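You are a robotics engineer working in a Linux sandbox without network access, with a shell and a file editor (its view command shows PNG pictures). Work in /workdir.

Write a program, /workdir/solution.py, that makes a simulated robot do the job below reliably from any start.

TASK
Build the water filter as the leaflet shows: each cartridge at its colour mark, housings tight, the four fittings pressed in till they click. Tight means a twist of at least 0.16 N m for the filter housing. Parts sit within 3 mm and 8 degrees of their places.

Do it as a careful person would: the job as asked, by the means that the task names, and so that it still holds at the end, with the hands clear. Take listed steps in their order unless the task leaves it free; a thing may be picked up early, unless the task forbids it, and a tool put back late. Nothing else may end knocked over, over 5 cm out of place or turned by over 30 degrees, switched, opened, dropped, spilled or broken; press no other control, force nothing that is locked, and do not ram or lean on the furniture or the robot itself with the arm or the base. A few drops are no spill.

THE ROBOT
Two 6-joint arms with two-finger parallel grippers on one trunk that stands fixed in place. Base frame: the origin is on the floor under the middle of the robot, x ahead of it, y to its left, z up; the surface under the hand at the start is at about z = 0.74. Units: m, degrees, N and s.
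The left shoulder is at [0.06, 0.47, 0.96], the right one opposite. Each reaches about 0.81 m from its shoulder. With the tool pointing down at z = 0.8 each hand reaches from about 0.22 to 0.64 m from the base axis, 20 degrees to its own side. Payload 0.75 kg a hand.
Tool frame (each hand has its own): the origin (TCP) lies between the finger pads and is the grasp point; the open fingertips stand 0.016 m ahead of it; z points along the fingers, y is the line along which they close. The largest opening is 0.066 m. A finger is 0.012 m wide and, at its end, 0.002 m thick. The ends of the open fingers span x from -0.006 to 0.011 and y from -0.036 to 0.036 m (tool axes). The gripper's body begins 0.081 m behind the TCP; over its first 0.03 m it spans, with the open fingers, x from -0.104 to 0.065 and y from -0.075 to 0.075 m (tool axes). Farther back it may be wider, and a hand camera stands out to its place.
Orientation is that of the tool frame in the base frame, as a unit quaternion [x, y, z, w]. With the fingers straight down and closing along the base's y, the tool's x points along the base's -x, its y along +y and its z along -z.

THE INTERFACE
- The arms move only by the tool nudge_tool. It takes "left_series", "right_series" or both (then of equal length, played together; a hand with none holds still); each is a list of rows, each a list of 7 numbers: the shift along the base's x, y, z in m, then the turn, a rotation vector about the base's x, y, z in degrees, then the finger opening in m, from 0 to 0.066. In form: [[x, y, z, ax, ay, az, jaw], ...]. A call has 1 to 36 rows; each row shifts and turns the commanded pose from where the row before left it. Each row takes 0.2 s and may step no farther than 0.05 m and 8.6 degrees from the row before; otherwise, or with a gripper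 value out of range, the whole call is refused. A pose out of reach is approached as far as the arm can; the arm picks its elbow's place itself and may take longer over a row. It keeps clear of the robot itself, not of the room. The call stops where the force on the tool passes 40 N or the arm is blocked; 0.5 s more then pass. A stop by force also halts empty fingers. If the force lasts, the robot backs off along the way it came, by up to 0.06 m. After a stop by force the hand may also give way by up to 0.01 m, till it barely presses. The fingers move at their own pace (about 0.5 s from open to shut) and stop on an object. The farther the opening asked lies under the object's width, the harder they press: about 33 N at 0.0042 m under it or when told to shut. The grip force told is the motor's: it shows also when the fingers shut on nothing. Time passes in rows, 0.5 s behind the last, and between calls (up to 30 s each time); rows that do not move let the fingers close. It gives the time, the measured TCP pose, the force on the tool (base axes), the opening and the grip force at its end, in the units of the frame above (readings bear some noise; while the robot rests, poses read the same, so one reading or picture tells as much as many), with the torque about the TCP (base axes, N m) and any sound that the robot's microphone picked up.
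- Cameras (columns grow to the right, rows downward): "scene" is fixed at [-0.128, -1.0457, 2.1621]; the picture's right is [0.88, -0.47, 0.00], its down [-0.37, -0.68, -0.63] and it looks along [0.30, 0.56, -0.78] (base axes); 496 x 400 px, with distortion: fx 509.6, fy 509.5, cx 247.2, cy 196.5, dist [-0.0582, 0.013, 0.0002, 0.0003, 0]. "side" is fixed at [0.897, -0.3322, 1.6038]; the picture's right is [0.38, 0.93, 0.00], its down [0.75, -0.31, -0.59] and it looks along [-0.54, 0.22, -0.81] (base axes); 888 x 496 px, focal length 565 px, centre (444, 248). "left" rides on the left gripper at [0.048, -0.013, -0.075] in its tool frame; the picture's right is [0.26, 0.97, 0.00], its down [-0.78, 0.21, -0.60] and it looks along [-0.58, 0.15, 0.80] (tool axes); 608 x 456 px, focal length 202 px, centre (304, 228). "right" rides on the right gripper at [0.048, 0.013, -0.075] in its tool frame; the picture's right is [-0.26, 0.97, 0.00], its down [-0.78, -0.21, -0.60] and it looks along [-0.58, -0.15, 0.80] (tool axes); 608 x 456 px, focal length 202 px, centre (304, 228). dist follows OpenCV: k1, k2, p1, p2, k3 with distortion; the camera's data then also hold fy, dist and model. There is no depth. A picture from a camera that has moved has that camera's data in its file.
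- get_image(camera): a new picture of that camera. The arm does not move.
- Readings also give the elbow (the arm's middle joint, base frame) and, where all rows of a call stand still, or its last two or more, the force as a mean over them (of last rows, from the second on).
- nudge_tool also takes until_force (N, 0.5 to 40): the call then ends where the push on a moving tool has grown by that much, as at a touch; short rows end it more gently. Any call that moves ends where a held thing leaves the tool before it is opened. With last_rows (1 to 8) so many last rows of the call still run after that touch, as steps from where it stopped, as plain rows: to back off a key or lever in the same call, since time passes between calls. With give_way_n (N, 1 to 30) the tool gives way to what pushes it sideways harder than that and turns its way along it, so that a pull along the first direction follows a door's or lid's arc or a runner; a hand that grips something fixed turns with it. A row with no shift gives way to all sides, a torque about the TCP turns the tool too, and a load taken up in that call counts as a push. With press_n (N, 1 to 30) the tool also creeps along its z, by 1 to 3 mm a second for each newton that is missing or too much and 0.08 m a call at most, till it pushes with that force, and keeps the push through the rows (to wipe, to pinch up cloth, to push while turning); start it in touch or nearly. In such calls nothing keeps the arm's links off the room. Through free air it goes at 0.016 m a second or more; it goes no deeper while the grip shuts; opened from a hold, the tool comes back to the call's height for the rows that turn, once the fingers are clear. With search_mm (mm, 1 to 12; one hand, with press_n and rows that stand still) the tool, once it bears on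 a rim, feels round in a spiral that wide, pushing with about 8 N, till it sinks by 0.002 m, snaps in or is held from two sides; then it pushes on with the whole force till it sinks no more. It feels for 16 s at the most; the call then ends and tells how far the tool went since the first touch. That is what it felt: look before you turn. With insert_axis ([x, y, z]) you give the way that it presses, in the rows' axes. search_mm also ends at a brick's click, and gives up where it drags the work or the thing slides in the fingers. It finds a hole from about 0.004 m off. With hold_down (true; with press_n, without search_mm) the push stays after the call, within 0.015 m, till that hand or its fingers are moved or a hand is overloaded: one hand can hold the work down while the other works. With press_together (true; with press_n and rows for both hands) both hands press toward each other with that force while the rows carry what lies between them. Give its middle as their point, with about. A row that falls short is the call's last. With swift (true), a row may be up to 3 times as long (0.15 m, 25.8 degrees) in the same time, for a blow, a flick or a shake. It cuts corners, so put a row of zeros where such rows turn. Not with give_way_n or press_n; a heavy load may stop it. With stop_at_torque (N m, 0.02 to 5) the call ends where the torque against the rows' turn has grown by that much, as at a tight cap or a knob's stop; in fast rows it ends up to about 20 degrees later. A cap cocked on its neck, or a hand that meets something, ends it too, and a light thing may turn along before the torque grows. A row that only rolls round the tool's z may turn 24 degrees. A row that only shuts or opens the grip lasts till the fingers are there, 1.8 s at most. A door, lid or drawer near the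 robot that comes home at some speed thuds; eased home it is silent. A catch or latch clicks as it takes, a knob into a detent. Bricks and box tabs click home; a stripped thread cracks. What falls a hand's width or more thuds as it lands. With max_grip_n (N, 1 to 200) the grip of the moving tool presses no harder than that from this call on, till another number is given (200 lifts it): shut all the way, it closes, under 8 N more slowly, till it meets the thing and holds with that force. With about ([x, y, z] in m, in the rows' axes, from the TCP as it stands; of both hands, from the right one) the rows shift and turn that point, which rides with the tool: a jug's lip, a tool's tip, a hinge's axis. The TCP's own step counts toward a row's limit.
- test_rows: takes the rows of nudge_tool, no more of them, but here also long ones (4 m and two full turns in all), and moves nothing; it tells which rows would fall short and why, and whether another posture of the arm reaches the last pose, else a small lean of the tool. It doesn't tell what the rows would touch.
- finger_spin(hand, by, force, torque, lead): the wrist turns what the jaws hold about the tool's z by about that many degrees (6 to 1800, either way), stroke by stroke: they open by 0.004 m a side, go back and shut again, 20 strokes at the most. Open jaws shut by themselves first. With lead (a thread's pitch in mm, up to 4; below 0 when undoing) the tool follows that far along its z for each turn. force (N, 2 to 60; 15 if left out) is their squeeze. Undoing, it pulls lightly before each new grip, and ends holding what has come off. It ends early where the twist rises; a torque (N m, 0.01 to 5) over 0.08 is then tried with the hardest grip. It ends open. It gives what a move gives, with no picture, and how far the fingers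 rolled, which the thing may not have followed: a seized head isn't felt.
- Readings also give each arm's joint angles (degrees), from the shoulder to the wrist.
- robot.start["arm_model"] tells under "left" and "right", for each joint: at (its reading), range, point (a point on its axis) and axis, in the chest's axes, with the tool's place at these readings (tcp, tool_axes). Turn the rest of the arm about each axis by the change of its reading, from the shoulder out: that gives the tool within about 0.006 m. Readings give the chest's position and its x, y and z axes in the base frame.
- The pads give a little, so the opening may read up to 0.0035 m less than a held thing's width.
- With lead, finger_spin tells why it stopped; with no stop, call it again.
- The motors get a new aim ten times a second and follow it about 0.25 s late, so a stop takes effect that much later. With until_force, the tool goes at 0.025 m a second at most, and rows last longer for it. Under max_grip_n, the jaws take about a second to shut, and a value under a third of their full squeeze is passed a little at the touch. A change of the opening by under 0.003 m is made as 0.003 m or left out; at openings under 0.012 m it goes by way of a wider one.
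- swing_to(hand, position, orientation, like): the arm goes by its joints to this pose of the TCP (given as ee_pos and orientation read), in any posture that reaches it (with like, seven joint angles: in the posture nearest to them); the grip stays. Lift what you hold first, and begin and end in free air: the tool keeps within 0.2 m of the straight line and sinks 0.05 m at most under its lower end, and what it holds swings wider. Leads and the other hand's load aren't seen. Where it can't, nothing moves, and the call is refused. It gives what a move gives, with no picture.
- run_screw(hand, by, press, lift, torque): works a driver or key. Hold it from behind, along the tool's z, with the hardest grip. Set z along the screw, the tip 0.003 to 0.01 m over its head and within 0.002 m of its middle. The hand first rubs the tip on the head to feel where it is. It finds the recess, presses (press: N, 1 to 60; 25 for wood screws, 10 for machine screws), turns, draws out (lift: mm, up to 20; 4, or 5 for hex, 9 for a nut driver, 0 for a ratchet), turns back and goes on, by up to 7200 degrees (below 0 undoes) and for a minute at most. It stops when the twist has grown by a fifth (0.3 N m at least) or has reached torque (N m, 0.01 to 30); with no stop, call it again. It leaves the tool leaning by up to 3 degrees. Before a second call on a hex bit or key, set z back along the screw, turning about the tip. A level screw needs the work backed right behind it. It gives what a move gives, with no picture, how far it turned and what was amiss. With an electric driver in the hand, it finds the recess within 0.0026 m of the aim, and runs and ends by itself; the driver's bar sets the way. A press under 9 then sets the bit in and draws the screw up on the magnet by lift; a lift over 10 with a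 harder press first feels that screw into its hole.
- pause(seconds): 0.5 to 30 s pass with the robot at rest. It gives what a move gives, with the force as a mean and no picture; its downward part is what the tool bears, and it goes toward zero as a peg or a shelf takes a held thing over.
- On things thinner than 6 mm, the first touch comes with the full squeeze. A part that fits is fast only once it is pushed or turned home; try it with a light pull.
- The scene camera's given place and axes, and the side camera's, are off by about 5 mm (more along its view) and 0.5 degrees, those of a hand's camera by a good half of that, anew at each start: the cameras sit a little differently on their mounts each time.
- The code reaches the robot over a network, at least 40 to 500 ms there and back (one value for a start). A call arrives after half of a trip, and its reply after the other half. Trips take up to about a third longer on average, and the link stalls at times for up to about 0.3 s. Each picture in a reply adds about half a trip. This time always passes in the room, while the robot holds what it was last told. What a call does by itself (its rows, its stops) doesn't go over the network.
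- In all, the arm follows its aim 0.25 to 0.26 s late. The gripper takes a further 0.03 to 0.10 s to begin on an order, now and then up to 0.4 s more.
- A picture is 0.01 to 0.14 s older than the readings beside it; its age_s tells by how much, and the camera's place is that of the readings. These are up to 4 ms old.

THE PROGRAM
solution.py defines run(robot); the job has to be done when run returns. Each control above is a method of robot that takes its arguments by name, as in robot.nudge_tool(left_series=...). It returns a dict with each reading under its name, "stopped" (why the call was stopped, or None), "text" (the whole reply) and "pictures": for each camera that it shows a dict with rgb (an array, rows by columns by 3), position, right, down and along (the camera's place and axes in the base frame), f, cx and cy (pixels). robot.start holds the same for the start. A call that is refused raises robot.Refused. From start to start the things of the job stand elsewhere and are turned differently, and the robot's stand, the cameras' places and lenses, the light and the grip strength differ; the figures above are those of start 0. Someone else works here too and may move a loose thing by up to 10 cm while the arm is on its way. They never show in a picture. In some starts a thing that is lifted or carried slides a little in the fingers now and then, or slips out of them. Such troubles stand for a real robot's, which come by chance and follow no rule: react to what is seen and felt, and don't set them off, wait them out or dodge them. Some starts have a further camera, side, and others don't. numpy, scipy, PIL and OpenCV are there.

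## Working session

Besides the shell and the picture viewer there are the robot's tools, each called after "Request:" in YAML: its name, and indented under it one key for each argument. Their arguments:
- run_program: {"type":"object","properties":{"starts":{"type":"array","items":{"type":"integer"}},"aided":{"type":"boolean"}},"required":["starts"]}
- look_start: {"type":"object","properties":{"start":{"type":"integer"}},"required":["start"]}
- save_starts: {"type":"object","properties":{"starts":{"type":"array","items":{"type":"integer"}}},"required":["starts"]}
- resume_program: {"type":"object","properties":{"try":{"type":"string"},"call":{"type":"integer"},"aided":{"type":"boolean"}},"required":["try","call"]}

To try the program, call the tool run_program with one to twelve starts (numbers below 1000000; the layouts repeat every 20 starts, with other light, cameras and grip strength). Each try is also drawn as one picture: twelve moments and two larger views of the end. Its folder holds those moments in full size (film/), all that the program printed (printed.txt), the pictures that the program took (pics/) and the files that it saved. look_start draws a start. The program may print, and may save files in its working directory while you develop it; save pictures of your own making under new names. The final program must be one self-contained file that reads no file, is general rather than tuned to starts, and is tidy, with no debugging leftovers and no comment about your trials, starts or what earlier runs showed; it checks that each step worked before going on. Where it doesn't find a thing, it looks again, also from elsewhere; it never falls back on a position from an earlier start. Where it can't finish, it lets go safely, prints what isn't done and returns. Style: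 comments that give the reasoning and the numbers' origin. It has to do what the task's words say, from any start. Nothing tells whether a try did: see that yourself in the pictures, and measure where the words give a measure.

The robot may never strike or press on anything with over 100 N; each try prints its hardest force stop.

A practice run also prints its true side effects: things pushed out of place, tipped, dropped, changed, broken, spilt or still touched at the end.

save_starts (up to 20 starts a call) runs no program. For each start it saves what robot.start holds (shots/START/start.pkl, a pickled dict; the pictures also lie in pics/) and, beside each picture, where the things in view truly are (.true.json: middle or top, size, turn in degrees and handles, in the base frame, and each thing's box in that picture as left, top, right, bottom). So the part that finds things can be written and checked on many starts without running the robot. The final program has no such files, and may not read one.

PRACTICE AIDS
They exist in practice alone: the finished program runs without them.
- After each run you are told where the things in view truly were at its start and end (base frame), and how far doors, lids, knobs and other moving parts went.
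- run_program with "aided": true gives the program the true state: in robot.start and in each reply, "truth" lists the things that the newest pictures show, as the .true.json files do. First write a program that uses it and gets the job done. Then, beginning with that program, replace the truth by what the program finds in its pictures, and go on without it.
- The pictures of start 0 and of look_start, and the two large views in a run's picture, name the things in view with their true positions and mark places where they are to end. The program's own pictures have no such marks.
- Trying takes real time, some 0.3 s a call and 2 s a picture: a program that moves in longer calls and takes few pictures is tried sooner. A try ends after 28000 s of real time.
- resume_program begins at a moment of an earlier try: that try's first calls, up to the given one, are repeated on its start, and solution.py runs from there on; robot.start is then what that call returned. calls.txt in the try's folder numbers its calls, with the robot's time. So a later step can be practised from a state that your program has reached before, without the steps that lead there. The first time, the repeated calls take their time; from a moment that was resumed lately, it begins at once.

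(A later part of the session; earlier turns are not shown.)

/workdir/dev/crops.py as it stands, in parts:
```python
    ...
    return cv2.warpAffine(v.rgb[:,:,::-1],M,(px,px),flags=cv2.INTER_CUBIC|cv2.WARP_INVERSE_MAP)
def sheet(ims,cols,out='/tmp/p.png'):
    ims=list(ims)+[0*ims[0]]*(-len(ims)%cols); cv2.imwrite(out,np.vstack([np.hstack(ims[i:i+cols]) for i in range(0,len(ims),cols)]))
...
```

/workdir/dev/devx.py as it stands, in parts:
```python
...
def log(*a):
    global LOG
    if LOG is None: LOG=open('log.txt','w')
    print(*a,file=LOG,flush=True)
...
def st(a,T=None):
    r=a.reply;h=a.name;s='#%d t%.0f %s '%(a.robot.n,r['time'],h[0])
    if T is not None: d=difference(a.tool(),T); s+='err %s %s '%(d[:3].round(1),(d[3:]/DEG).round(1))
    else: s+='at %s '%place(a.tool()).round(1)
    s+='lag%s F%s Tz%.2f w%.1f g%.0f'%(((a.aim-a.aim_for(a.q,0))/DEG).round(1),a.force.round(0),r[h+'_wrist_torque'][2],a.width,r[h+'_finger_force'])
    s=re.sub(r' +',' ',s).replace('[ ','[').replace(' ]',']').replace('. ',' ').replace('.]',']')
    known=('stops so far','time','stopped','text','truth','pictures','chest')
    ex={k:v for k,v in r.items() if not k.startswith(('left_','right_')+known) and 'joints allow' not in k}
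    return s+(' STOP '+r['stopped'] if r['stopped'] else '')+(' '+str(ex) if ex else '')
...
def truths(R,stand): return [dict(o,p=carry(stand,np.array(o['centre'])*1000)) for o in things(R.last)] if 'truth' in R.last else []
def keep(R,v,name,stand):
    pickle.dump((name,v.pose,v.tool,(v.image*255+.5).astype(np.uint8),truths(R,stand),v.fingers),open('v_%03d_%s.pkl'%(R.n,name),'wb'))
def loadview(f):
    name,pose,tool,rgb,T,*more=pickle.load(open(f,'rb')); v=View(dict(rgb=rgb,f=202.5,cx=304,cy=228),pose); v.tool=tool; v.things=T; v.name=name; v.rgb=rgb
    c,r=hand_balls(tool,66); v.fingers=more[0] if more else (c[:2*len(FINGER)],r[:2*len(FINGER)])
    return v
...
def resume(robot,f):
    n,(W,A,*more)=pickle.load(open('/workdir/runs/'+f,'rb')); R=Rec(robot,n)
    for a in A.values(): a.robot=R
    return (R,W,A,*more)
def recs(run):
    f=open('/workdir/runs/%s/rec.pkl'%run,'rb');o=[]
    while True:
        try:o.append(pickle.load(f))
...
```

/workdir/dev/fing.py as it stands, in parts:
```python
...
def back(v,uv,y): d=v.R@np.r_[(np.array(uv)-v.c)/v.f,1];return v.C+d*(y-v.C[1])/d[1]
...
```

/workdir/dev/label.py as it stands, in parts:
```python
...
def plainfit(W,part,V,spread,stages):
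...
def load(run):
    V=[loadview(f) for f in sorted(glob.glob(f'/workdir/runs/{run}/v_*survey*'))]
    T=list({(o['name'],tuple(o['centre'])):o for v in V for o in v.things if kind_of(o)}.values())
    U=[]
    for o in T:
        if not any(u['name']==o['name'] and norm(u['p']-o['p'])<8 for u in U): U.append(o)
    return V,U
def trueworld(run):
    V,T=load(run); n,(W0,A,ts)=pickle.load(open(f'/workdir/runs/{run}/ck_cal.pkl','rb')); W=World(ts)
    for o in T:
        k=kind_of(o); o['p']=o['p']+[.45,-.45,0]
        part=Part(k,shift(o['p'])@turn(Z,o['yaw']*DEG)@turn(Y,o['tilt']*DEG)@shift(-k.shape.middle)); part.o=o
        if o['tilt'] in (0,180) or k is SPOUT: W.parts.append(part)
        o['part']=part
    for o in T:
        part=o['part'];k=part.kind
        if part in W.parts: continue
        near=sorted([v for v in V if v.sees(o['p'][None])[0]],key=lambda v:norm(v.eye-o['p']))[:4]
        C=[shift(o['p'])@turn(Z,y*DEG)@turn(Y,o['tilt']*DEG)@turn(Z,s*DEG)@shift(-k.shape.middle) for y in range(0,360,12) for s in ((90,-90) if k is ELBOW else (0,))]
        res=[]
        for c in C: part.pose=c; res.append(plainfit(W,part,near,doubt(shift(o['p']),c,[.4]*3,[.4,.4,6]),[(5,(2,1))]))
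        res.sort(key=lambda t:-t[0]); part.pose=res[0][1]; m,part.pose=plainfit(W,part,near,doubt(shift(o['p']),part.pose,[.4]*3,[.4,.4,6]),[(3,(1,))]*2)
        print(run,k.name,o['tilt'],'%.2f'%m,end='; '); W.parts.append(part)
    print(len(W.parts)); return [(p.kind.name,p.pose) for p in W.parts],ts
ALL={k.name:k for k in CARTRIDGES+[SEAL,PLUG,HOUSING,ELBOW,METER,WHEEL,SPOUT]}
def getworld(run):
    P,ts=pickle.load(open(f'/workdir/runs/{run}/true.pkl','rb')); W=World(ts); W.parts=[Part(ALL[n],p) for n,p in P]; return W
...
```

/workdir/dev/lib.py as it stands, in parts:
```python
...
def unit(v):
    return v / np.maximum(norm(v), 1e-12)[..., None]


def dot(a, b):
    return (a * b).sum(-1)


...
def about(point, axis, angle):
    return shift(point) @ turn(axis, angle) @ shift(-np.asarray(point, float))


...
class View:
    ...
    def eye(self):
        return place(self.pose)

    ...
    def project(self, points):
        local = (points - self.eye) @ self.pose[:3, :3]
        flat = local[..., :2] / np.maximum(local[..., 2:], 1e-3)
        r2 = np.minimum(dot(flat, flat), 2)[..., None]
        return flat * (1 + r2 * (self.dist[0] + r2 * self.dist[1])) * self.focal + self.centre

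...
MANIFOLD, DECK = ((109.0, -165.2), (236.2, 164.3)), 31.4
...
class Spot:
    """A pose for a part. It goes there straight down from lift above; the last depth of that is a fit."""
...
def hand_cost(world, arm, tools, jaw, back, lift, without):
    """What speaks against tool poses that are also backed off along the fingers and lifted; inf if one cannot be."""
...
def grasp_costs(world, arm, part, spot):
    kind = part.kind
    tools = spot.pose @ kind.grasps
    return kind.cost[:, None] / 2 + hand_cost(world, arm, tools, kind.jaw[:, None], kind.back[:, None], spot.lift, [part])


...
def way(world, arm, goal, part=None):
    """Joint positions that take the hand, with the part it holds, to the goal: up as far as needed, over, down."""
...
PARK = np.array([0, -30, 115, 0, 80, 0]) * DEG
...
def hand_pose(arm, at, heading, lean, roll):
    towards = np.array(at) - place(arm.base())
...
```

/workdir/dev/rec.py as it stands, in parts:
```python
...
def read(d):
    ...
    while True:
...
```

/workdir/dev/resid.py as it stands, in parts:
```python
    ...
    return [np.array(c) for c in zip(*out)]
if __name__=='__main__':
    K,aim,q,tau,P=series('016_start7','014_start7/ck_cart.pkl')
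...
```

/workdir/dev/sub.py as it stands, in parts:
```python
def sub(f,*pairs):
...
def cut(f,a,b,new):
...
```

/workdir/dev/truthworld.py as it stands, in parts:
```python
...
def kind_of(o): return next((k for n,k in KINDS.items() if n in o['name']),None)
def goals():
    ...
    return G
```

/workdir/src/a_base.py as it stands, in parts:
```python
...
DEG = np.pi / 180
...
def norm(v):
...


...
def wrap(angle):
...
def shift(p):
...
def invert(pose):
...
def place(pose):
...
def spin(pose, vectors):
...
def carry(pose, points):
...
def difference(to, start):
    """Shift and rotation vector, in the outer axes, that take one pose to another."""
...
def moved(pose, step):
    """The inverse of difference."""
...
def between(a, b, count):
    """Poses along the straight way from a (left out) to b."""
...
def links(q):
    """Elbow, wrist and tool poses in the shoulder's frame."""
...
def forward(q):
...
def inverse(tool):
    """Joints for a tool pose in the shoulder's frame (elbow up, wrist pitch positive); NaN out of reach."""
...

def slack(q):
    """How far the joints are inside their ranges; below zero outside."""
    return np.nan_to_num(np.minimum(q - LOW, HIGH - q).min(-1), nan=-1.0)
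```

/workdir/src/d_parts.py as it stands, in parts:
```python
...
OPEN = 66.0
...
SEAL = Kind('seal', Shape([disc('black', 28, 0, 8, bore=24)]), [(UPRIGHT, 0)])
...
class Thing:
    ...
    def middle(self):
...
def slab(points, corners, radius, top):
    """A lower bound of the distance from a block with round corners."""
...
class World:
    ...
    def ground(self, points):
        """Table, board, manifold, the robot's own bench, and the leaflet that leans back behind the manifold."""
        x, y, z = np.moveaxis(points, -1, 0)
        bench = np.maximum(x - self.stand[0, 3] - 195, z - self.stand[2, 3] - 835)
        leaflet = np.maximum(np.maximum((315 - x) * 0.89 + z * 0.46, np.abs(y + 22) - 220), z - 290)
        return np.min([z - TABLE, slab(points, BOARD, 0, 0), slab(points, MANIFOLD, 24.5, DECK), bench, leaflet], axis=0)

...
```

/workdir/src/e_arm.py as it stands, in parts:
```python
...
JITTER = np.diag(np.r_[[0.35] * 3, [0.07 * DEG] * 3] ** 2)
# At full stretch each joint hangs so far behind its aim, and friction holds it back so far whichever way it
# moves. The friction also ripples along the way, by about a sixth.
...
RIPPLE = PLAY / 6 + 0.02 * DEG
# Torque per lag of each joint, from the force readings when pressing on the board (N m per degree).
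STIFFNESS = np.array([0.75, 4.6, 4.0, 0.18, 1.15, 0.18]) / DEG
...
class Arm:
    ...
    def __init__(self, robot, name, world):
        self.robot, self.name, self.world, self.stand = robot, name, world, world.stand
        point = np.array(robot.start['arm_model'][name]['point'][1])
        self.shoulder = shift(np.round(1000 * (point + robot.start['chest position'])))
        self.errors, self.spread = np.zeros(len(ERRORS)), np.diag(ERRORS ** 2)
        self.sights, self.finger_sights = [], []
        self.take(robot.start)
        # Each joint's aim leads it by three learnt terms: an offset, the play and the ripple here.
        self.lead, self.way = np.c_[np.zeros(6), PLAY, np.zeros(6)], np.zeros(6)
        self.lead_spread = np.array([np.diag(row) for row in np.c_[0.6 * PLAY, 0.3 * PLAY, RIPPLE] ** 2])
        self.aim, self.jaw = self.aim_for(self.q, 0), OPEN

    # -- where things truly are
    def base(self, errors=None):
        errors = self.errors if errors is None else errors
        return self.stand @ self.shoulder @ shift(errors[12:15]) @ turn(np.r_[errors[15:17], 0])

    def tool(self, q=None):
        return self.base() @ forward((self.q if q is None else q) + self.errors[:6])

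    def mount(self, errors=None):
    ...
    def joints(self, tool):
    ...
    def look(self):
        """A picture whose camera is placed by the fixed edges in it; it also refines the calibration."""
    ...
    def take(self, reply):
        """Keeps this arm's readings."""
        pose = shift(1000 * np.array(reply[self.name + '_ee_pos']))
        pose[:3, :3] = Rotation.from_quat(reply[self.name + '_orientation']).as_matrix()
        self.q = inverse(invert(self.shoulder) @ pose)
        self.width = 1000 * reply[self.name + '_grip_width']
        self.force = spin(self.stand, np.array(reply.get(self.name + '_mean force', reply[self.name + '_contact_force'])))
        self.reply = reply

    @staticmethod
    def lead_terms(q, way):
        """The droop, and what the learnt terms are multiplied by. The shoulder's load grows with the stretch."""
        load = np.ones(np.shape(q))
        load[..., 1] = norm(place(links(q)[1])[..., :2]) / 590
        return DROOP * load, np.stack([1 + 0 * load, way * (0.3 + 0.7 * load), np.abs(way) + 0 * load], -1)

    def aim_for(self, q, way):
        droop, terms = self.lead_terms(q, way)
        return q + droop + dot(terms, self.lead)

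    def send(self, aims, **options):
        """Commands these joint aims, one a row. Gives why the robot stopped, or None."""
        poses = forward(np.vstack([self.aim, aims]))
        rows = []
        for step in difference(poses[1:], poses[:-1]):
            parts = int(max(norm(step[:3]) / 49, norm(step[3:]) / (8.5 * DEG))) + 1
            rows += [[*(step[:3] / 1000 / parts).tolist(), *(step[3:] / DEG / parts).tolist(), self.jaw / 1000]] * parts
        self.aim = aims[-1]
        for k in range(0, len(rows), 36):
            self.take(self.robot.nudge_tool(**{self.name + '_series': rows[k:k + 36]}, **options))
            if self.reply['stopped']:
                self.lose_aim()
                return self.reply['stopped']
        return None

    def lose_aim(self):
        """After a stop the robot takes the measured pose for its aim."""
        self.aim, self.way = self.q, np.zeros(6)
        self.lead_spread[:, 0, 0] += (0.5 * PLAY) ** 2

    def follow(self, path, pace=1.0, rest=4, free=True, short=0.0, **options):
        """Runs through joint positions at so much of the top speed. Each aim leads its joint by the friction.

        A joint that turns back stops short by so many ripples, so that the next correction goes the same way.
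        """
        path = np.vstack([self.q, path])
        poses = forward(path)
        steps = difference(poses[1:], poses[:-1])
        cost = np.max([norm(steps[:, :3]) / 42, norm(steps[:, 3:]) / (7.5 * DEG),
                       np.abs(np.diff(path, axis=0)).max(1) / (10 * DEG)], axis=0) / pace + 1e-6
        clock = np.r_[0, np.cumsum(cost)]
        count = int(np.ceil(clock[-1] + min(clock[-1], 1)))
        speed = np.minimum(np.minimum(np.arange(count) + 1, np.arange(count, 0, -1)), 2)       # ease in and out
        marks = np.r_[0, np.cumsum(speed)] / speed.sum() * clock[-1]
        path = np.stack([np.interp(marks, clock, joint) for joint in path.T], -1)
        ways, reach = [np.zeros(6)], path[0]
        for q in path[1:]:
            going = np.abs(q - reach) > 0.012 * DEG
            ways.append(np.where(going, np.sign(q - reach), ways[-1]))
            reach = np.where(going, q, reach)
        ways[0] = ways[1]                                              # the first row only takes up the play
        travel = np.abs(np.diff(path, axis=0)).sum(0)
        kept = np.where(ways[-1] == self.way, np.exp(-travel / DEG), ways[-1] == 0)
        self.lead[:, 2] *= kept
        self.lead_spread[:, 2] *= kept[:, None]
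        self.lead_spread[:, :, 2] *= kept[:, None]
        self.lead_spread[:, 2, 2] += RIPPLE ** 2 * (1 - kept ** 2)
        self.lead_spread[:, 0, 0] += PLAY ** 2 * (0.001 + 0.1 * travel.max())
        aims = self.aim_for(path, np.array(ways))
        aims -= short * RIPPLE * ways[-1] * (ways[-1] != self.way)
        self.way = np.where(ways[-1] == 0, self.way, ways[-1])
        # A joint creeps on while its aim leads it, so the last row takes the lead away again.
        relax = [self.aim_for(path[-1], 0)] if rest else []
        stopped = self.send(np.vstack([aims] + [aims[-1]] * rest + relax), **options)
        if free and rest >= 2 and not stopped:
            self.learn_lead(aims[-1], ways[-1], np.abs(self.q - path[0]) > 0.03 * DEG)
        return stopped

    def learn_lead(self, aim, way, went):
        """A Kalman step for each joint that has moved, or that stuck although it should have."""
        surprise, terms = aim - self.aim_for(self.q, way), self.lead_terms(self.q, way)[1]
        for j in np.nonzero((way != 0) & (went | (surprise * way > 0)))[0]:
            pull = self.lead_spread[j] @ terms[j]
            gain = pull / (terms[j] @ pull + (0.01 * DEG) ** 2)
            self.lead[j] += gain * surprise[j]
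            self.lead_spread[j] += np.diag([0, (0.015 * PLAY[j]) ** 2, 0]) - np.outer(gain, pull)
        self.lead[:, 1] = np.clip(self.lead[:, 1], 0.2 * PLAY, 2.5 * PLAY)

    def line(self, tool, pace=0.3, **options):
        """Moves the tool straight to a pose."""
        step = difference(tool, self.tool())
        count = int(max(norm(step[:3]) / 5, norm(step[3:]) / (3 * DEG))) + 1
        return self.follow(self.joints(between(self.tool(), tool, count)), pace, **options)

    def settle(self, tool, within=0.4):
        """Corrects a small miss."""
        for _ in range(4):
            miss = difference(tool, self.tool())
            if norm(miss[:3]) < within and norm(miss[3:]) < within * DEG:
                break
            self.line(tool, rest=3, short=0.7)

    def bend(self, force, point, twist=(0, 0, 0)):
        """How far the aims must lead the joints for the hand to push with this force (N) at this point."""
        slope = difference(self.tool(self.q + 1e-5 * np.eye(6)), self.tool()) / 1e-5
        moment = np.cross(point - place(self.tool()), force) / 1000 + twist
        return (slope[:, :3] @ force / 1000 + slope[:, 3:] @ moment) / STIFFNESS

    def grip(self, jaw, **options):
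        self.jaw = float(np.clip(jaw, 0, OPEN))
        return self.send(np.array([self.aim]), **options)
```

```bash
cd /workdir && cat dev/sub.py && python3 - <<'E'
import sys;sys.path.insert(0,'dev')
from sub import *
f='src/e_arm.py'
cut(f,"# At full stretch each joint hangs","# Torque per lag",'''# From readings at rest: each joint hangs behind its aim by so much per mm of gravity's lever, and friction holds
# it back by its play whichever way it moves. On top of that every move ends with a random scatter.
DROOP = np.array([0, 2.26, 2.0, 2.35, 1.8, -1.1]) * DEG / 1000
PLAY = np.array([0.27, 0.7, 0.44, 0.12, 0.1, 0.28]) * DEG
SCATTER = np.diag(np.r_[[0.6] * 3, [0.14 * DEG] * 3] ** 2)
''')
cut(f,"        # Each joint's aim leads it by three","    # -- where things truly are",'''        self.lead = np.r_[np.zeros(6), PLAY]                            # learnt offsets and plays
        self.lead_spread = np.diag(np.r_[[0.03 * DEG] * 6, 0.2 * PLAY] ** 2)
        self.jaw, self.part = OPEN, None
        self.reset_aim()

''')
s=open(f).read(); s=s[:s.index("    @staticmethod\n    def lead_terms")]+'''    @staticmethod
    def lead_terms(q, way):
        """The droop, and what the plays are multiplied by. The shoulder's friction grows with its load."""
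        elbow, wrist, tool = (pose[..., :3, :] for pose in links(q))
        hand = place(tool) - place(wrist)
        levers = np.stack([np.cross(axis, lever)[..., 2] for axis, lever in (
            (Z, hand), (elbow[..., 1], place(wrist)), (elbow[..., 1], place(wrist) - place(elbow)),
            (elbow[..., 2], hand), (wrist[..., 1], hand), (tool[..., 2], 100 * tool[..., 0]))], -1)
        return DROOP * levers, way * np.where(np.arange(6) == 1, 0.15 + np.abs(levers) / 590, 1)

    def aim_for(self, q, way):
        droop, friction = self.lead_terms(q, way)
        return q + droop + self.lead[:6] + friction * self.lead[6:]

    def reset_aim(self):
        """Rows only add to the robot's commanded pose; this makes it known without moving the arm."""
        self.aim = forward(self.aim_for(self.q, 0))
        pose = self.shoulder @ self.aim
        self.take(self.robot.swing_to(hand=self.name, position=(place(pose) / 1000).tolist(),
                                      orientation=Rotation.from_matrix(pose[:3, :3]).as_quat().tolist(),
                                      like=self.reply[self.name + '_joint angles']))

    def send(self, aims, **options):
        """Commands these joint aims, one a row. Gives why the robot stopped, or None."""
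        rows, units = [], np.repeat([1000, DEG], 3)
        for pose in forward(np.array(aims)):
            step = difference(pose, self.aim)
            for goal in between(self.aim, pose, int(max(norm(step[:3]) / 49, norm(step[3:]) / (8.5 * DEG))) + 1):
                row = (difference(goal, self.aim) / units).round(4)     # as the robot will round it
                rows.append([*row.tolist(), round(self.jaw / 1000, 4)])
                self.aim = moved(self.aim, row * units)
        for k in range(0, len(rows), 36):
            self.take(self.robot.nudge_tool(**{self.name + '_series': rows[k:k + 36]}, **options))
            stopped = self.reply['stopped'] or next((key for key in self.reply if 'out of reach' in key), None)
            if stopped:
                self.reset_aim()
                return stopped
        return None

    def follow(self, path, pace=1.0, rest=3, free=True, bend=0, **options):
        """Runs through joint positions at so much of the top speed. Each aim leads its joint by the friction."""
        path = np.vstack([self.q, path])
        poses = forward(path)
        steps = difference(poses[1:], poses[:-1])
        cost = np.max([norm(steps[:, :3]) / 42, norm(steps[:, 3:]) / (7.5 * DEG),
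                       np.abs(np.diff(path, axis=0)).max(1) / (10 * DEG)], axis=0) / pace + 1e-6
        clock = np.r_[0, np.cumsum(cost)]
        count = int(np.ceil(clock[-1] + min(clock[-1], 1)))
        speed = np.minimum(np.minimum(np.arange(count) + 1, np.arange(count, 0, -1)), 2)       # ease in and out
        marks = np.r_[0, np.cumsum(speed)] / speed.sum() * clock[-1]
        path = np.stack([np.interp(marks, clock, joint) for joint in path.T], -1)
        ways, reach, turned = [np.zeros(6)], path[0], path[0]
        for q in path[1:]:
            going = np.abs(q - reach) > 0.03 * DEG
            ways.append(np.where(going, np.sign(q - reach), ways[-1]))
            turned = np.where(ways[-1] == ways[-2], turned, reach)
            reach = np.where(going, q, reach)
        ways[0] = ways[1]                                              # the first row only takes up the play
        aims = self.aim_for(path, np.array(ways)) + bend
        stopped = self.send([*aims] + [aims[-1]] * rest, **options)
        if free and rest >= 2 and not stopped:
            self.learn_lead(ways[-1], np.abs(reach - turned) > 0.8 * DEG)
        return stopped

    def learn_lead(self, way, went):
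        """A Kalman step for the joints that have moved clearly one way."""
        scatter = np.linalg.inv(jacobian(self.q))[went]
        terms = np.c_[np.eye(6), np.diag(self.lead_terms(self.q, way)[1])][went]
        surprise = wrap(inverse(self.aim) - self.aim_for(self.q, way))[went]
        self.lead_spread[:6, :6] += (0.008 * DEG) ** 2 * np.eye(6)
        doubt = np.linalg.inv(terms @ self.lead_spread @ terms.T + scatter @ SCATTER @ scatter.T
                              + (0.04 * DEG) ** 2 * np.eye(went.sum()))
        if surprise @ doubt @ surprise < 40:                            # else the hand has touched something
            gain = self.lead_spread @ terms.T @ doubt
            self.lead = self.lead + gain @ surprise
            self.lead_spread = self.lead_spread - gain @ terms @ self.lead_spread

    def line(self, tool, pace=0.3, **options):
        """Moves the tool straight to a pose."""
        step = difference(tool, self.tool())
        count = int(max(norm(step[:3]) / 5, norm(step[3:]) / (3 * DEG))) + 1
        return self.follow(self.joints(between(self.tool(), tool, count)), pace, **options)

    def settle(self, tool, within):
        """Moves again while the scatter leaves a miss."""
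        for _ in range(6):
            if norm(place(tool) - place(self.tool())) > within:
                self.line(tool, rest=2)

    def relax(self):
        """Takes away what the aims push with."""
        self.send([self.aim_for(self.q, 0)] * 2)

    def bend(self, force, point, twist=(0, 0, 0)):
        """How far the aims must lead the joints for the hand to push with this force (N) at this point."""
        moment = np.cross(point - place(self.tool()), force) / 1000 + twist
        wrench = spin(invert(self.base()), np.array([force / 1000, moment])).ravel()
        return wrench @ jacobian(self.q) / STIFFNESS

    def grip(self, jaw, **options):
        self.jaw = float(np.clip(jaw, 0, OPEN))
        return self.send([inverse(self.aim)], **options)
'''
open(f,'w').write(s)
sub('src/a_base.py',("def slack(q):",'''def jacobian(q):
    """The tool's shift and turn (rows) per radian of each joint (columns)."""
    return difference(forward(q + 1e-6 * np.eye(6)), forward(q)).T / 1e-6


def slack(q):'''))
sub('src/d_parts.py',('''"""Table, board, manifold, the robot's own bench, and the leaflet that leans back behind the manifold."""''','''"""Table, board, manifold, the robot's bench, the leaflet that leans back behind the manifold, the wall."""'''),
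 ("slab(points, MANIFOLD, 24.5, DECK), bench, leaflet], axis=0)","slab(points, MANIFOLD, 24.5, DECK), bench, leaflet,\n                       700 - y], axis=0)"))
sub('dev/devx.py',("((a.aim-a.aim_for(a.q,0))/DEG)","((inverse(a.aim)-a.aim_for(a.q,0))/DEG)"),
 ("    for a in A.values(): a.robot=R\n","""    for a in A.values():
        a.robot=R
        if a.aim.shape==(6,):
            a.lead=np.r_[np.zeros(6), PLAY]; a.lead_spread=np.diag(np.r_[[0.03 * DEG] * 6, 0.2 * PLAY] ** 2); a.part=None; a.reset_aim()
"""))
E
python3 dev/build.py; cat > dev/xs.py <<'E'
"""Rough skills for experiments."""
from label import *
from truthworld import goals
class Ex:
    def __init__(s,robot,run,ck='cal'):
        if ck=='cal':
            s.R,W0,s.A,s.ts=resume(robot,run+'/ck_cal.pkl'); s.W=getworld(run); s.W.stand=W0.stand
            for a in s.A.values(): a.world=s.W; a.held=None
        else:
            s.R,s.W,s.A,s.ts=resume(robot,run+'/ck_%s.pkl'%ck)
            for p in s.W.parts: p.kind=ALL[p.kind.name]; p.shape=p.kind.shape
    def save(s,name): save(s.R,name,(s.W,s.A,s.ts))
    def part(s,kind,near=(0,0)): return min((p for p in s.W.parts if p.kind is kind and not p.fitted),key=lambda p:norm(p.middle[:2]-np.array(near)[:2]))
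    def tell(s,part):
        c=[o for o in truths(s.R,s.ts) if kind_of(o) is part.kind]
        if not c: return 'unseen'
        o=min(c,key=lambda o:norm(o['p']-part.middle)); extra={k:v for k,v in o.items() if k not in ('name','centre','size','yaw','tilt','foot_top_z','box','p')}
        return 'T%s t%s y%s%s'%(str(o['p']).replace('.','').replace('  ',' '),o['tilt'],round(o['yaw']),extra or '')
    def say(s,tag,a,part=None,T=None):
        if part is not None and a.held is not None: part.pose=a.tool()@a.held
        t=st(a,T); t=t if s.verbose else re.sub(r'lag\[.*?\] ','',t)
        log(tag,t,*((s.tell(part),'tip',place(part.pose).round(1)) if part else ()))
    verbose=False
    def travel(s,a,T,part=None):
        path,pace=way(s.W,a,a.joints(T),part); stop=a.follow(path,pace); assert not stop,stop
        if part: part.pose=a.tool()@a.held
    def park(s,a): s.travel(a,a.tool(PARK))
    def pic(s,a,name='x'): v=a.look(); keep(s.R,v,name,s.ts); return v
    def pick(s,a,part,goal,rows=None,force=200):
        k=part.kind; c=grasp_costs(s.W,a,part,Spot(part.pose)); tot=c.min(1)+grasp_costs(s.W,a,part,goal).min(1)+(0 if rows is None else np.where(rows,0,np.inf))
        row=tot.argmin(); assert np.isfinite(tot[row]); g=k.grasps[row,c[row].argmin()]; a.row=row
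        log('pick',k.name,'cost %.1f'%tot[row],'grasp at',place(g),'lean %.0f'%(np.arccos(-g[2,2])/DEG),'cam','below' if g[2,0]<0 else 'above')
        a.jaw=k.jaw[row]; s.travel(a,part.pose@g@shift(-k.back[row]*Z)); v=s.pic(a,'pre')
        flat=abs(part.pose[2,2])>.999
        m,pose=plainfit(s.W,part,[v],doubt(shift(part.middle),part.pose,[.7,.7,.05],[.05,.05,.05 if flat else 1]),[(4,(2,1))]*2); log(' refit %.2f'%m,difference(pose,part.pose)[:3]); part.pose=pose
        T=part.pose@g; a.line(T); a.settle(T,1.2); a.grip(0,max_grip_n=force); s.say(' shut',a,part,T)
        held=invert(a.tool())@part.pose; a.held=shift(-carry(held,place(g))[1]*Y)@held
        a.line(shift(30*Z)@a.tool()); s.say(' up',a,part)
    def above(s,a,part,goal,height,off=(0,0)):
        k=part.kind; tools=goal.pose@k.symmetry@invert(a.held); c=hand_cost(s.W,a,tools,k.jaw[a.row],k.back[a.row],goal.lift,[part]); assert np.isfinite(c.min())
        T=tools[c.argmin()]; s.travel(a,shift(goal.lift*Z)@T,part); s.pic(a,'above'); G=shift((*off,height))@T; a.line(G); s.say(' above',a,part,G); a.T=T; return T
    def go(s,a,part,G,force=0,tag='',pace=.15,rest=3):
        stop=a.line(G,pace,rest=rest,free=False,bend=a.bend(-force*Z,place(a.tool()@a.held) if a.held is not None else place(a.tool())))
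        s.say(' go%s f%.0f'%(tag,force),a,part,G); return stop
    def release(s,a,part,jaw=None):
        a.relax(); a.grip(jaw or part.kind.jaw[a.row]); part.pose=a.tool()@a.held; a.held=None
        s.say(' open',a,part); a.line(a.tool()@shift(-part.kind.back[a.row]*Z)); s.say(' back',a,part)
    def builtin(s,a,part,rows=3,**kw):
        a.take(s.R.nudge_tool(**{a.name+'_series':[[0]*6+[a.jaw/1000]]*rows},**kw)); s.say(' builtin',a,part); a.reset_aim(); s.say(' reset',a,part)
E
cat > solution.py <<'E'
import sys; sys.path.insert(0,'/workdir/dev')
from xs import *
def run(robot):
    x=Ex(robot,'013_start7'); a=x.A['left']; G=goals()
    part=x.part(SEAL,(0,88)); goal=G[0][1]
    x.pick(a,part,goal); x.pic(a,'held'); T=x.above(a,part,goal,6); x.save('seal')
    x.go(a,part,shift(-2*Z)@T); x.pic(a,'on'); x.release(a,part); x.pic(a,'after'); x.say('end',a,part)
E
```

```text
def sub(f,*pairs):
    f=f if f.startswith('/') else '/workdir/'+f
    s=open(f).read()
    for a,b in pairs:
        assert a in s,(f,a); s=s.replace(a,b)
    open(f,'w').write(s)
def cut(f,a,b,new):
    f='/workdir/'+f; s=open(f).read(); i=s.index(a); j=s.index(b,i) if b else len(s); open(f,'w').write(s[:i]+new+s[j:])
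```

Request:
resume_program:
  try: "013_start7"
  call: 38
  aided: true

```text
start 7: the program ran to its end; ended at 111 s after 18 calls; force stops 0; side effects: none; picture: runs/021_start7/film.png
truly, at the start (base frame, m): housing seal middle [0.321, 0.198, 0.765], turned -90.0 degrees; white sediment cartridge middle [0.408, 0.399, 0.793], turned -90.0 degrees; blue end plug middle [0.583, 0.327, 0.752], turned 172.0 degrees; housing seal middle [0.321, 0.11, 0.765], turned -90.0 degrees; black carbon cartridge middle [0.304, 0.468, 0.793], turned 36.0 degrees; blue end plug middle [0.348, 0.391, 0.763], turned -52.0 degrees; housing seal middle [0.321, 0.022, 0.765], turned -90.0 degrees; orange scale cartridge middle [0.408, 0.325, 0.793], turned -90.0 degrees; blue end plug middle [0.645, 0.385, 0.752], turned -83.0 degrees; filter housing middle [0.511, 0.335, 0.8], turned -90.0 degrees; filter housing middle [0.511, 0.435, 0.8], turned -90.0 degrees; filter housing middle [0.472, -0.124, 0.779], turned 38.0 degrees; chrome spout middle [0.511, -0.23, 0.822], turned -90.0 degrees; black handwheel middle [0.348, -0.269, 0.761], turned 15.0 degrees; inlet elbow middle [0.546, -0.193, 0.759], turned 1.0 degrees; flow meter middle [0.374, -0.215, 0.769], turned 96.0 degrees
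truly, at the end (base frame, m): housing seal middle [0.51, 0.229, 0.803], turned -122.0 degrees; white sediment cartridge middle [0.408, 0.399, 0.793], turned -90.0 degrees; blue end plug middle [0.583, 0.327, 0.752], turned 172.0 degrees; housing seal middle [0.321, 0.11, 0.765], turned -90.0 degrees; black carbon cartridge middle [0.304, 0.468, 0.793], turned 36.0 degrees; blue end plug middle [0.348, 0.391, 0.763], turned -52.0 degrees; housing seal middle [0.321, 0.022, 0.765], turned -90.0 degrees; orange scale cartridge middle [0.408, 0.325, 0.793], turned -90.0 degrees; blue end plug middle [0.645, 0.385, 0.752], turned -83.0 degrees; filter housing middle [0.511, 0.335, 0.8], turned -90.0 degrees; filter housing middle [0.511, 0.435, 0.8], turned -90.0 degrees; filter housing middle [0.472, -0.124, 0.779], turned 38.0 degrees; chrome spout middle [0.511, -0.23, 0.822], turned -90.0 degrees; black handwheel middle [0.348, -0.269, 0.761], turned 15.0 degrees; inlet elbow middle [0.546, -0.193, 0.759], turned 1.0 degrees; flow meter middle [0.374, -0.215, 0.769], turned 96.0 degrees
```

```bash
cd /workdir && cat $(sh dev/last)/log.txt; cat > dev/peek.py <<'E'
"""peek.py RUN x,y,z radius [name filter]: crops round a point from the kept views."""
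import sys;sys.path.insert(0,'/workdir/dev')
from devx import *
def crop(v,p,r,size=360):
    c=v.project(p); d=norm(p-v.eye); z=unit(p-v.eye); x=unit(np.cross(v.pose[:3,1],z)); y=np.cross(z,x); g=np.linspace(-r,r,size)
    P=p+g[None,:,None]*x+g[:,None,None]*y; im=cv2.remap(v.rgb,v.project(P).astype(np.float32),None,cv2.INTER_CUBIC)
    return np.ascontiguousarray(im[...,::-1]),lambda Q:((((Q-v.eye)*(d/dot(Q-v.eye,z))[...,None])@np.c_[x,y])/r+1)*(size-1)/2
def sheet(ims,cols=4,out='/tmp/p.png'):
    ims=list(ims); cols=min(cols,len(ims)); ims+=[0*ims[0]]*(-len(ims)%cols); cv2.imwrite(out,np.vstack([np.hstack(ims[k:k+cols]) for k in range(0,len(ims),cols)]))
if __name__=='__main__':
    ims=[]
    for f in sorted(glob.glob(sys.argv[1]+'/v_*'+(sys.argv[4] if len(sys.argv)>4 else '')+'*')):
        v=loadview(f); p=place(v.tool)+v.tool[:3,2]*15 if sys.argv[2]=='t' else np.array(eval(sys.argv[2]),float)
        im,_=crop(v,p,float(sys.argv[3])); cv2.putText(im,f.split('/v_')[1][:-4],(3,14),0,.5,(0,255,255)); ims.append(im)
    sheet(ims)
E
python3 dev/peek.py $(sh dev/last) t 65
```

```text
pick seal cost 3.4 grasp at [  6.7  -26.    18.11] lean 30 cam above
 refit 0.74 [0.39 1.06 0.01]
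 shut #45 t96 l err [-0.2 -0.1 0.2] [-0.2 0.2 -0.4] F[1 -2 -1] Tz-0.07 w3.9 g33 T[-1 90 19] t11 y-87 tip [ 0.8 88.6 10. ]
 up #46 t98 l at [-24.7 81.4 57.6] F[-0 0 -3] Tz0.00 w3.7 g33 T[ 0 89 48] t10 y-87 tip [ 1.3 88.4 39.4]
 above #50 t104 l err [2 -0.1 0.6] [-0.3 -0.4 0.2] F[-0 0 2] Tz0.01 w3.7 g33 T[190 117 69] t10 y-117 tip [191.4 115.6  59.1]
CHECKPOINT seal 50
 go f0 #51 t106 l err [-0.1 1.9 -1] [0.2 -0 0.4] F[-1 2 1] Tz-0.04 w3.7 g33 T[188 119 59] t9 y-117 tip [189.2 117.9  49.3]
 open #54 t108 l at [161.2 125.6 67.5] F[-3 2 0] Tz0.05 w11.3 g0 T[189 119 52] t30 y-122 tip [187.1 119.   48.9]
 back #55 t111 l at [153.6 110.6 97.6] F[1 -0 -3] Tz0.02 w11.7 g0 T[189 119 52] t30 y-122 tip [187.1 119.   48.9]
end #56 t111 l at [153.5 110.7 97.5] F[1 -0 -3] Tz0.02 w11.7 g0 T[189 119 52] t30 y-122 tip [187.1 119.   48.9]
```

View /tmp/p.png

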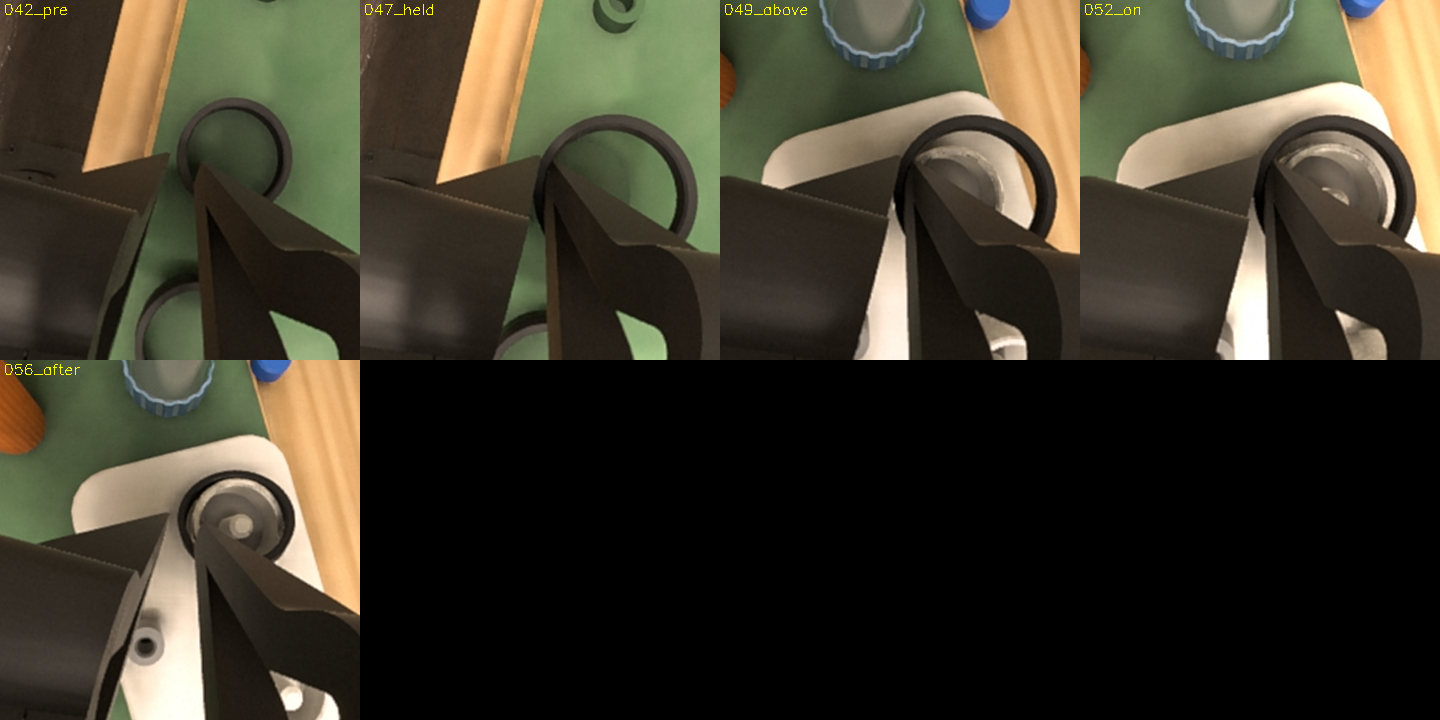

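```bash
cd /workdir && cat >> dev/xs.py <<'E'
    def inhand(s,a,part,v,shifts=(1,.4,1),turns=(6,4,1)):
        part.pose=v.tool@a.held; frame=v.tool@shift((3,0,13 if part.kind is SEAL else 5)); old=part.pose
        m,pose=plainfit(s.W,part,[v],doubt(frame,part.pose,shifts,turns),[(20,(6,4,2)),(8,(3,2)),(4,(2,1))]); a.held=invert(v.tool)@pose; part.pose=pose
        log(' inhand %.2f'%m,'middle',part.middle.round(1),'tilt %.1f'%(np.arccos(pose[2,2])/DEG),'moved',(part.middle-carry(old,part.shape.middle)).round(1),s.tell(part))
    def seal(s,a,part,neck,lean=6,reach=3,pull=1.5):
        pinch=carry(invert(a.held),np.array([3,0,14.])); far=-unit(pinch*[1,1,0]); hinge=np.cross(Z,far)
        top=shift(neck+NECK_TOP*Z)@TURNS
        tools=top@invert(a.held); c=hand_cost(s.W,a,shift(2*Z)@tools,12,35,12,[part]); top=top[c.argmin()]
        def at(out,z,tilt): return top@shift(out*far+z*Z)@about(-26*far,hinge,tilt*DEG)@invert(a.held)
        s.travel(a,at(reach,14,lean),part); s.inhand(a,part,s.pic(a,'hover'),(.5,.3,.5),(2,2,1))
        s.go(a,part,at(reach,1.5,lean),tag='hook'); s.go(a,part,at(-pull,1,lean),tag='pull'); s.pic(a,'pulled'); s.go(a,part,at(-pull/2,-3,0),tag='down'); s.pic(a,'down')
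        s.release(a,part); s.pic(a,'after'); s.say('end',a,part); part.pose=shift(neck+DECK*Z); part.fitted=True
E
cat > solution.py <<'E'
import sys; sys.path.insert(0,'/workdir/dev')
from xs import *
def run(robot):
    x=Ex(robot,'013_start7'); G=goals()
    for k,h in enumerate(('left','left','right')):
        a=x.A[h]; part=x.part(SEAL,SEALS[k]); goal=G[k][1]
        x.pick(a,part,goal); x.inhand(a,part,x.pic(a,'held')); x.seal(a,part,NECKS[k])
        if k: x.park(a)
    x.save('seals')
E
```

```text
(no output)
```

Request:
resume_program:
  try: "013_start7"
  call: 38
  aided: true

```text
start 7: the program ran to its end; ended at 190 s after 59 calls; force stops 0; side effects: none; picture: runs/022_start7/film.png
truly, at the start (base frame, m): housing seal middle [0.321, 0.198, 0.765], turned -90.0 degrees; white sediment cartridge middle [0.408, 0.399, 0.793], turned -90.0 degrees; blue end plug middle [0.583, 0.327, 0.752], turned 172.0 degrees; housing seal middle [0.321, 0.11, 0.765], turned -90.0 degrees; black carbon cartridge middle [0.304, 0.468, 0.793], turned 36.0 degrees; blue end plug middle [0.348, 0.391, 0.763], turned -52.0 degrees; housing seal middle [0.321, 0.022, 0.765], turned -90.0 degrees; orange scale cartridge middle [0.408, 0.325, 0.793], turned -90.0 degrees; blue end plug middle [0.645, 0.385, 0.752], turned -83.0 degrees; filter housing middle [0.511, 0.335, 0.8], turned -90.0 degrees; filter housing middle [0.511, 0.435, 0.8], turned -90.0 degrees; filter housing middle [0.472, -0.124, 0.779], turned 38.0 degrees; chrome spout middle [0.511, -0.23, 0.822], turned -90.0 degrees; black handwheel middle [0.348, -0.269, 0.761], turned 15.0 degrees; inlet elbow middle [0.546, -0.193, 0.759], turned 1.0 degrees; flow meter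 middle [0.374, -0.215, 0.769], turned 96.0 degrees
truly, at the end (base frame, m): housing seal middle [0.509, 0.227, 0.802], turned 64.0 degrees; white sediment cartridge middle [0.408, 0.399, 0.793], turned -90.0 degrees; blue end plug middle [0.583, 0.327, 0.752], turned 172.0 degrees; housing seal middle [0.511, 0.133, 0.803], turned -43.0 degrees; black carbon cartridge middle [0.304, 0.468, 0.793], turned 36.0 degrees; blue end plug middle [0.348, 0.391, 0.763], turned -52.0 degrees; housing seal middle [0.51, 0.051, 0.787], turned -171.0 degrees; orange scale cartridge middle [0.408, 0.325, 0.793], turned -90.0 degrees; blue end plug middle [0.645, 0.385, 0.752], turned -83.0 degrees; filter housing middle [0.511, 0.335, 0.8], turned -90.0 degrees; filter housing middle [0.511, 0.435, 0.8], turned -90.0 degrees; filter housing middle [0.472, -0.124, 0.779], turned 38.0 degrees; chrome spout middle [0.511, -0.23, 0.822], turned -90.0 degrees; black handwheel middle [0.348, -0.269, 0.761], turned 15.0 degrees; inlet elbow middle [0.546, -0.193, 0.759], turned 1.0 degrees; flow meter middle [0.374, -0.215, 0.769], turned 96.0 degrees
```

```bash
cd /workdir && cat $(sh dev/last)/log.txt; python3 dev/peek.py $(sh dev/last) t 65 '[dr][oe][wr]'; python3 dev/peek.py $(sh dev/last) t 65 'after'
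```

```text
pick seal cost 3.4 grasp at [  6.7  -26.    18.11] lean 30 cam above
 refit 0.72 [0.37 1.09 0.01]
 shut #44 t95 l err [0.2 0.7 -0.4] [0.1 -0.3 0] F[0 -2 5] Tz-0.01 w3.9 g33 T[ 0 91 18] t10 y-86 tip [ 0.8 88.6 10. ]
 up #45 t97 l at [-24.4 82.2 58] F[1 -2 -3] Tz0.04 w3.9 g33 T[ 0 90 48] t10 y-86 tip [ 1.6 88.2 40.3]
 inhand 0.85 middle [ 1.4 89.9 49.1] tilt 10.3 moved [-0.1  1.7  5.1] T[ 0 90 49] t10 y-86
 inhand 0.82 middle [187.5 118.7  66.5] tilt 5.9 moved [ 0.4  0.2 -0.2] T[187 119 67] t9 y69
 gohook f0 #49 t106 l err [3 1.4 2.5] [-0.5 -0.2 0.4] F[1 1 7] Tz-0.04 w3.9 g33 T[188 119 60] t7 y69 tip [189.8 118.3  54.4]
 gopull f0 #50 t108 l err [0.2 2.4 2.7] [-0.1 0.4 -0.1] F[-9 4 6] Tz-0.14 w3.9 g33 T[189 118 60] t6 y69 tip [190.7 117.4  54.5]
 godown f0 #52 t111 l err [1 2.2 4.3] [0 0.1 0.4] F[-8 4 6] Tz-0.16 w3.9 g33 T[189 118 60] t5 y69 tip [190.8 117.4  54.6]
 open #55 t114 l at [215.6 112.9 73] F[0 0 0] Tz0.03 w11.7 g0 T[188 117 52] t22 y64 tip [191.4 116.8  55.1]
 back #56 t116 l at [216.8 129.6 101.4] F[1 -1 -2] Tz-0.07 w11.7 g0 T[188 117 52] t22 y64 tip [191.4 116.8  55.1]
end #57 t116 l at [216.9 129.7 101.3] F[1 -1 -2] Tz-0.07 w11.7 g0 T[188 117 52] t22 y64 tip [191.4 116.8  55.1]
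pick seal cost 3.5 grasp at [-1.87 26.42 21.41] lean 15 cam below
 refit 0.57 [-0.15 -0.33  0.03]
 shut #63 t129 l err [-1.3 -0.5 -0.4] [-0.1 0.2 0.2] F[-0 1 0] Tz0.01 w3.2 g33 T[ 0 -6 14] t1 y-80 tip [ 0.3 -0.8 10. ]
 up #64 t131 l at [25.3 2.2 58.3] F[1 0 -3] Tz-0.01 w3.2 g33 T[ 0 -4 41] t0 y-80 tip [-1.2  0.8 37.4]
 inhand 0.32 middle [-0.8  1.4 42.2] tilt 6.5 moved [0.5 0.1 1.3] T[ 0 -4 41] t0 y-80
 inhand 0.32 middle [185.9  28.7  69.5] tilt 4.9 moved [-0.2  0.3  0.9] T[190 24 68] t11 y-48
 gohook f0 #68 t138 l err [0.6 1 2.3] [-0.1 -0.1 0.1] F[-2 2 5] Tz-0.06 w3.2 g33 T[190 23 58] t10 y-48 tip [187.4  27.1  54.4]
 gopull f0 #69 t139 l err [-3.1 -2.1 1.8] [0.2 0.3 -0] F[-8 5 4] Tz-0.07 w3.2 g33 T[190 23 58] t10 y-49 tip [187.3  26.6  53.5]
 godown f0 #71 t142 l err [-2.8 -3.5 2.6] [0 0.3 -0.3] F[-9 5 5] Tz-0.02 w3.2 g33 T[190 22 56] t7 y-50 tip [186.9  24.8  53. ]
 open #74 t145 l at [209 37.1 74.7] F[-0 0 -0] Tz0.00 w12.2 g0 T[190 23 52] t35 y-44 tip [187.7  24.8  53.8]
 back #75 t147 l at [203 39.4 106] F[6 -3 -1] Tz0.03 w12.2 g0 T[190 23 52] t35 y-44 tip [187.7  24.8  53.8]
end #76 t147 l at [203 39.5 106] F[6 -3 -1] Tz0.03 w12.2 g0 T[190 23 52] t35 y-43 tip [187.7  24.8  53.8]
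pick seal cost 3.8 grasp at [-2.29 26.3  21.53] lean 45 cam below
 refit 0.63 [0.08 1.   0.04]
 shut #83 t163 r err [0.1 -0 -0.6] [-0.3 0.1 -0.2] F[-1 -2 0] Tz0.02 w3.0 g33 T[ 1 -87 16] t6 y-92 tip [  0.5 -87.5  10. ]
 up #84 t166 r at [25.7 -86.5 57.2] F[3 4 -3] Tz-0.01 w3.0 g33 T[ 0 -88 43] t6 y-92 tip [ -0.7 -88.8  36.4]
 inhand 0.83 middle [  0.2 -87.3  43.5] tilt 5.7 moved [-0.3  1.2  2.6] T[ 0 -88 43] t6 y-92
 inhand 0.74 middle [188.7 -56.5  67.5] tilt 6.3 moved [ 0.2 -0.1 -0.8] T[187 -57 68] t7 y-171
 gohook f0 #88 t174 r err [1.3 -0.2 -0.4] [0.3 -0.1 -0] F[2 3 2] Tz-0.07 w3.0 g33 T[187 -57 56] t5 y-171 tip [189.  -57.9  51.8]
 gopull f0 #89 t176 r err [-1.3 3.2 0.4] [0.2 -0.2 0.5] F[5 7 -2] Tz-0.02 w3.0 g33 T[187 -57 57] t6 y-171 tip [188.6 -58.4  52.1]
 godown f0 #91 t179 r err [0.2 1.6 1.4] [0.3 -0 -0.1] F[3 6 -1] Tz-0.01 w3.0 g33 T[189 -59 57] t1 y-171 tip [189.9 -59.2  51.8]
 open #94 t182 r at [195 -85.6 71.6] F[-2 -3 1] Tz0.02 w12.0 g0 T[189 -59 36] t0 y-171 tip [189.4 -60.3  51.1]
 back #95 t184 r at [171.8 -97.8 91.9] F[4 6 -3] Tz0.00 w12.0 g0 T[189 -59 36] t0 y-171 tip [189.4 -60.3  51.1]
end #96 t184 r at [171.8 -97.8 91.8] F[4 6 -3] Tz0.00 w12.0 g0 T[189 -59 36] t0 y-171 tip [189.4 -60.3  51.1]
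CHECKPOINT seals 97
```

```bash
cd /workdir && cat > solution.py <<'E'
import sys; sys.path.insert(0,'/workdir/dev')
from xs import *
def run(robot):
    x=Ex(robot,'013_start7'); rng=np.random.default_rng(1); out=[]
    for h,p,lean in (('left',(190,115,130),10),('right',(190,-60,130),45)):
        a=x.A[h]; T=hand_pose(a,p,0,lean,20); x.travel(a,T); log(st(a,T))
        for name,f in (('rand3',lambda k:shift(rng.normal(0,2,3))@T),('updown',lambda k:shift((0,0,-8*(k%2)))@T),('updown25',lambda k:shift((0,0,-25*(k%2)))@T)):
            E=[]
            for k in range(1,15):
                G=f(k); q0=a.q; a.line(G,.15); E.append(difference(a.tool(),G)[:3]); out.append(np.r_[q0,a.joints(G),inverse(a.aim),a.q,a.aim_for(a.q,0)])
            E=np.array(E); log(h,name,'even',E[::2].mean(0),E[::2].std(0),'odd',E[1::2].mean(0),E[1::2].std(0),'lead',a.lead/DEG)
        x.park(a)
    np.save('land',out)
E
```

```text
(no output)
```

Request:
resume_program:
  try: "013_start7"
  call: 38
  aided: true

```text
start 7: the program ran to its end; ended at 287 s after 90 calls; force stops 0; side effects: none; picture: runs/023_start7/film.png
truly, at the start (base frame, m): housing seal middle [0.321, 0.198, 0.765], turned -90.0 degrees; white sediment cartridge middle [0.408, 0.399, 0.793], turned -90.0 degrees; blue end plug middle [0.583, 0.327, 0.752], turned 172.0 degrees; housing seal middle [0.321, 0.11, 0.765], turned -90.0 degrees; black carbon cartridge middle [0.304, 0.468, 0.793], turned 36.0 degrees; blue end plug middle [0.348, 0.391, 0.763], turned -52.0 degrees; housing seal middle [0.321, 0.022, 0.765], turned -90.0 degrees; orange scale cartridge middle [0.408, 0.325, 0.793], turned -90.0 degrees; blue end plug middle [0.645, 0.385, 0.752], turned -83.0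 degrees; filter housing middle [0.511, 0.335, 0.8], turned -90.0 degrees; filter housing middle [0.511, 0.435, 0.8], turned -90.0 degrees; filter housing middle [0.472, -0.124, 0.779], turned 38.0 degrees; chrome spout middle [0.511, -0.23, 0.822], turned -90.0 degrees; black handwheel middle [0.348, -0.269, 0.761], turned 15.0 degrees; inlet elbow middle [0.546, -0.193, 0.759], turned 1.0 degrees; flow meter middle [0.374, -0.215, 0.769], turned 96.0 degrees
truly, at the end (base frame, m): housing seal middle [0.321, 0.198, 0.765], turned -90.0 degrees; white sediment cartridge middle [0.408, 0.399, 0.793], turned -90.0 degrees; blue end plug middle [0.583, 0.327, 0.752], turned 172.0 degrees; housing seal middle [0.321, 0.11, 0.765], turned -90.0 degrees; black carbon cartridge middle [0.304, 0.468, 0.793], turned 36.0 degrees; blue end plug middle [0.348, 0.391, 0.763], turned -52.0 degrees; housing seal middle [0.321, 0.022, 0.765], turned -90.0 degrees; orange scale cartridge middle [0.408, 0.325, 0.793], turned -90.0 degrees; blue end plug middle [0.645, 0.385, 0.752], turned -83.0 degrees; filter housing middle [0.511, 0.335, 0.8], turned -90.0 degrees; filter housing middle [0.511, 0.435, 0.8], turned -90.0 degrees; filter housing middle [0.472, -0.124, 0.779], turned 38.0 degrees; chrome spout middle [0.511, -0.23, 0.822], turned -90.0 degrees; black handwheel middle [0.348, -0.269, 0.761], turned 15.0 degrees; inlet elbow middle [0.546, -0.193, 0.759], turned 1.0 degrees; flow meter middle [0.374, -0.215, 0.769], turned 96.0 degrees
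```

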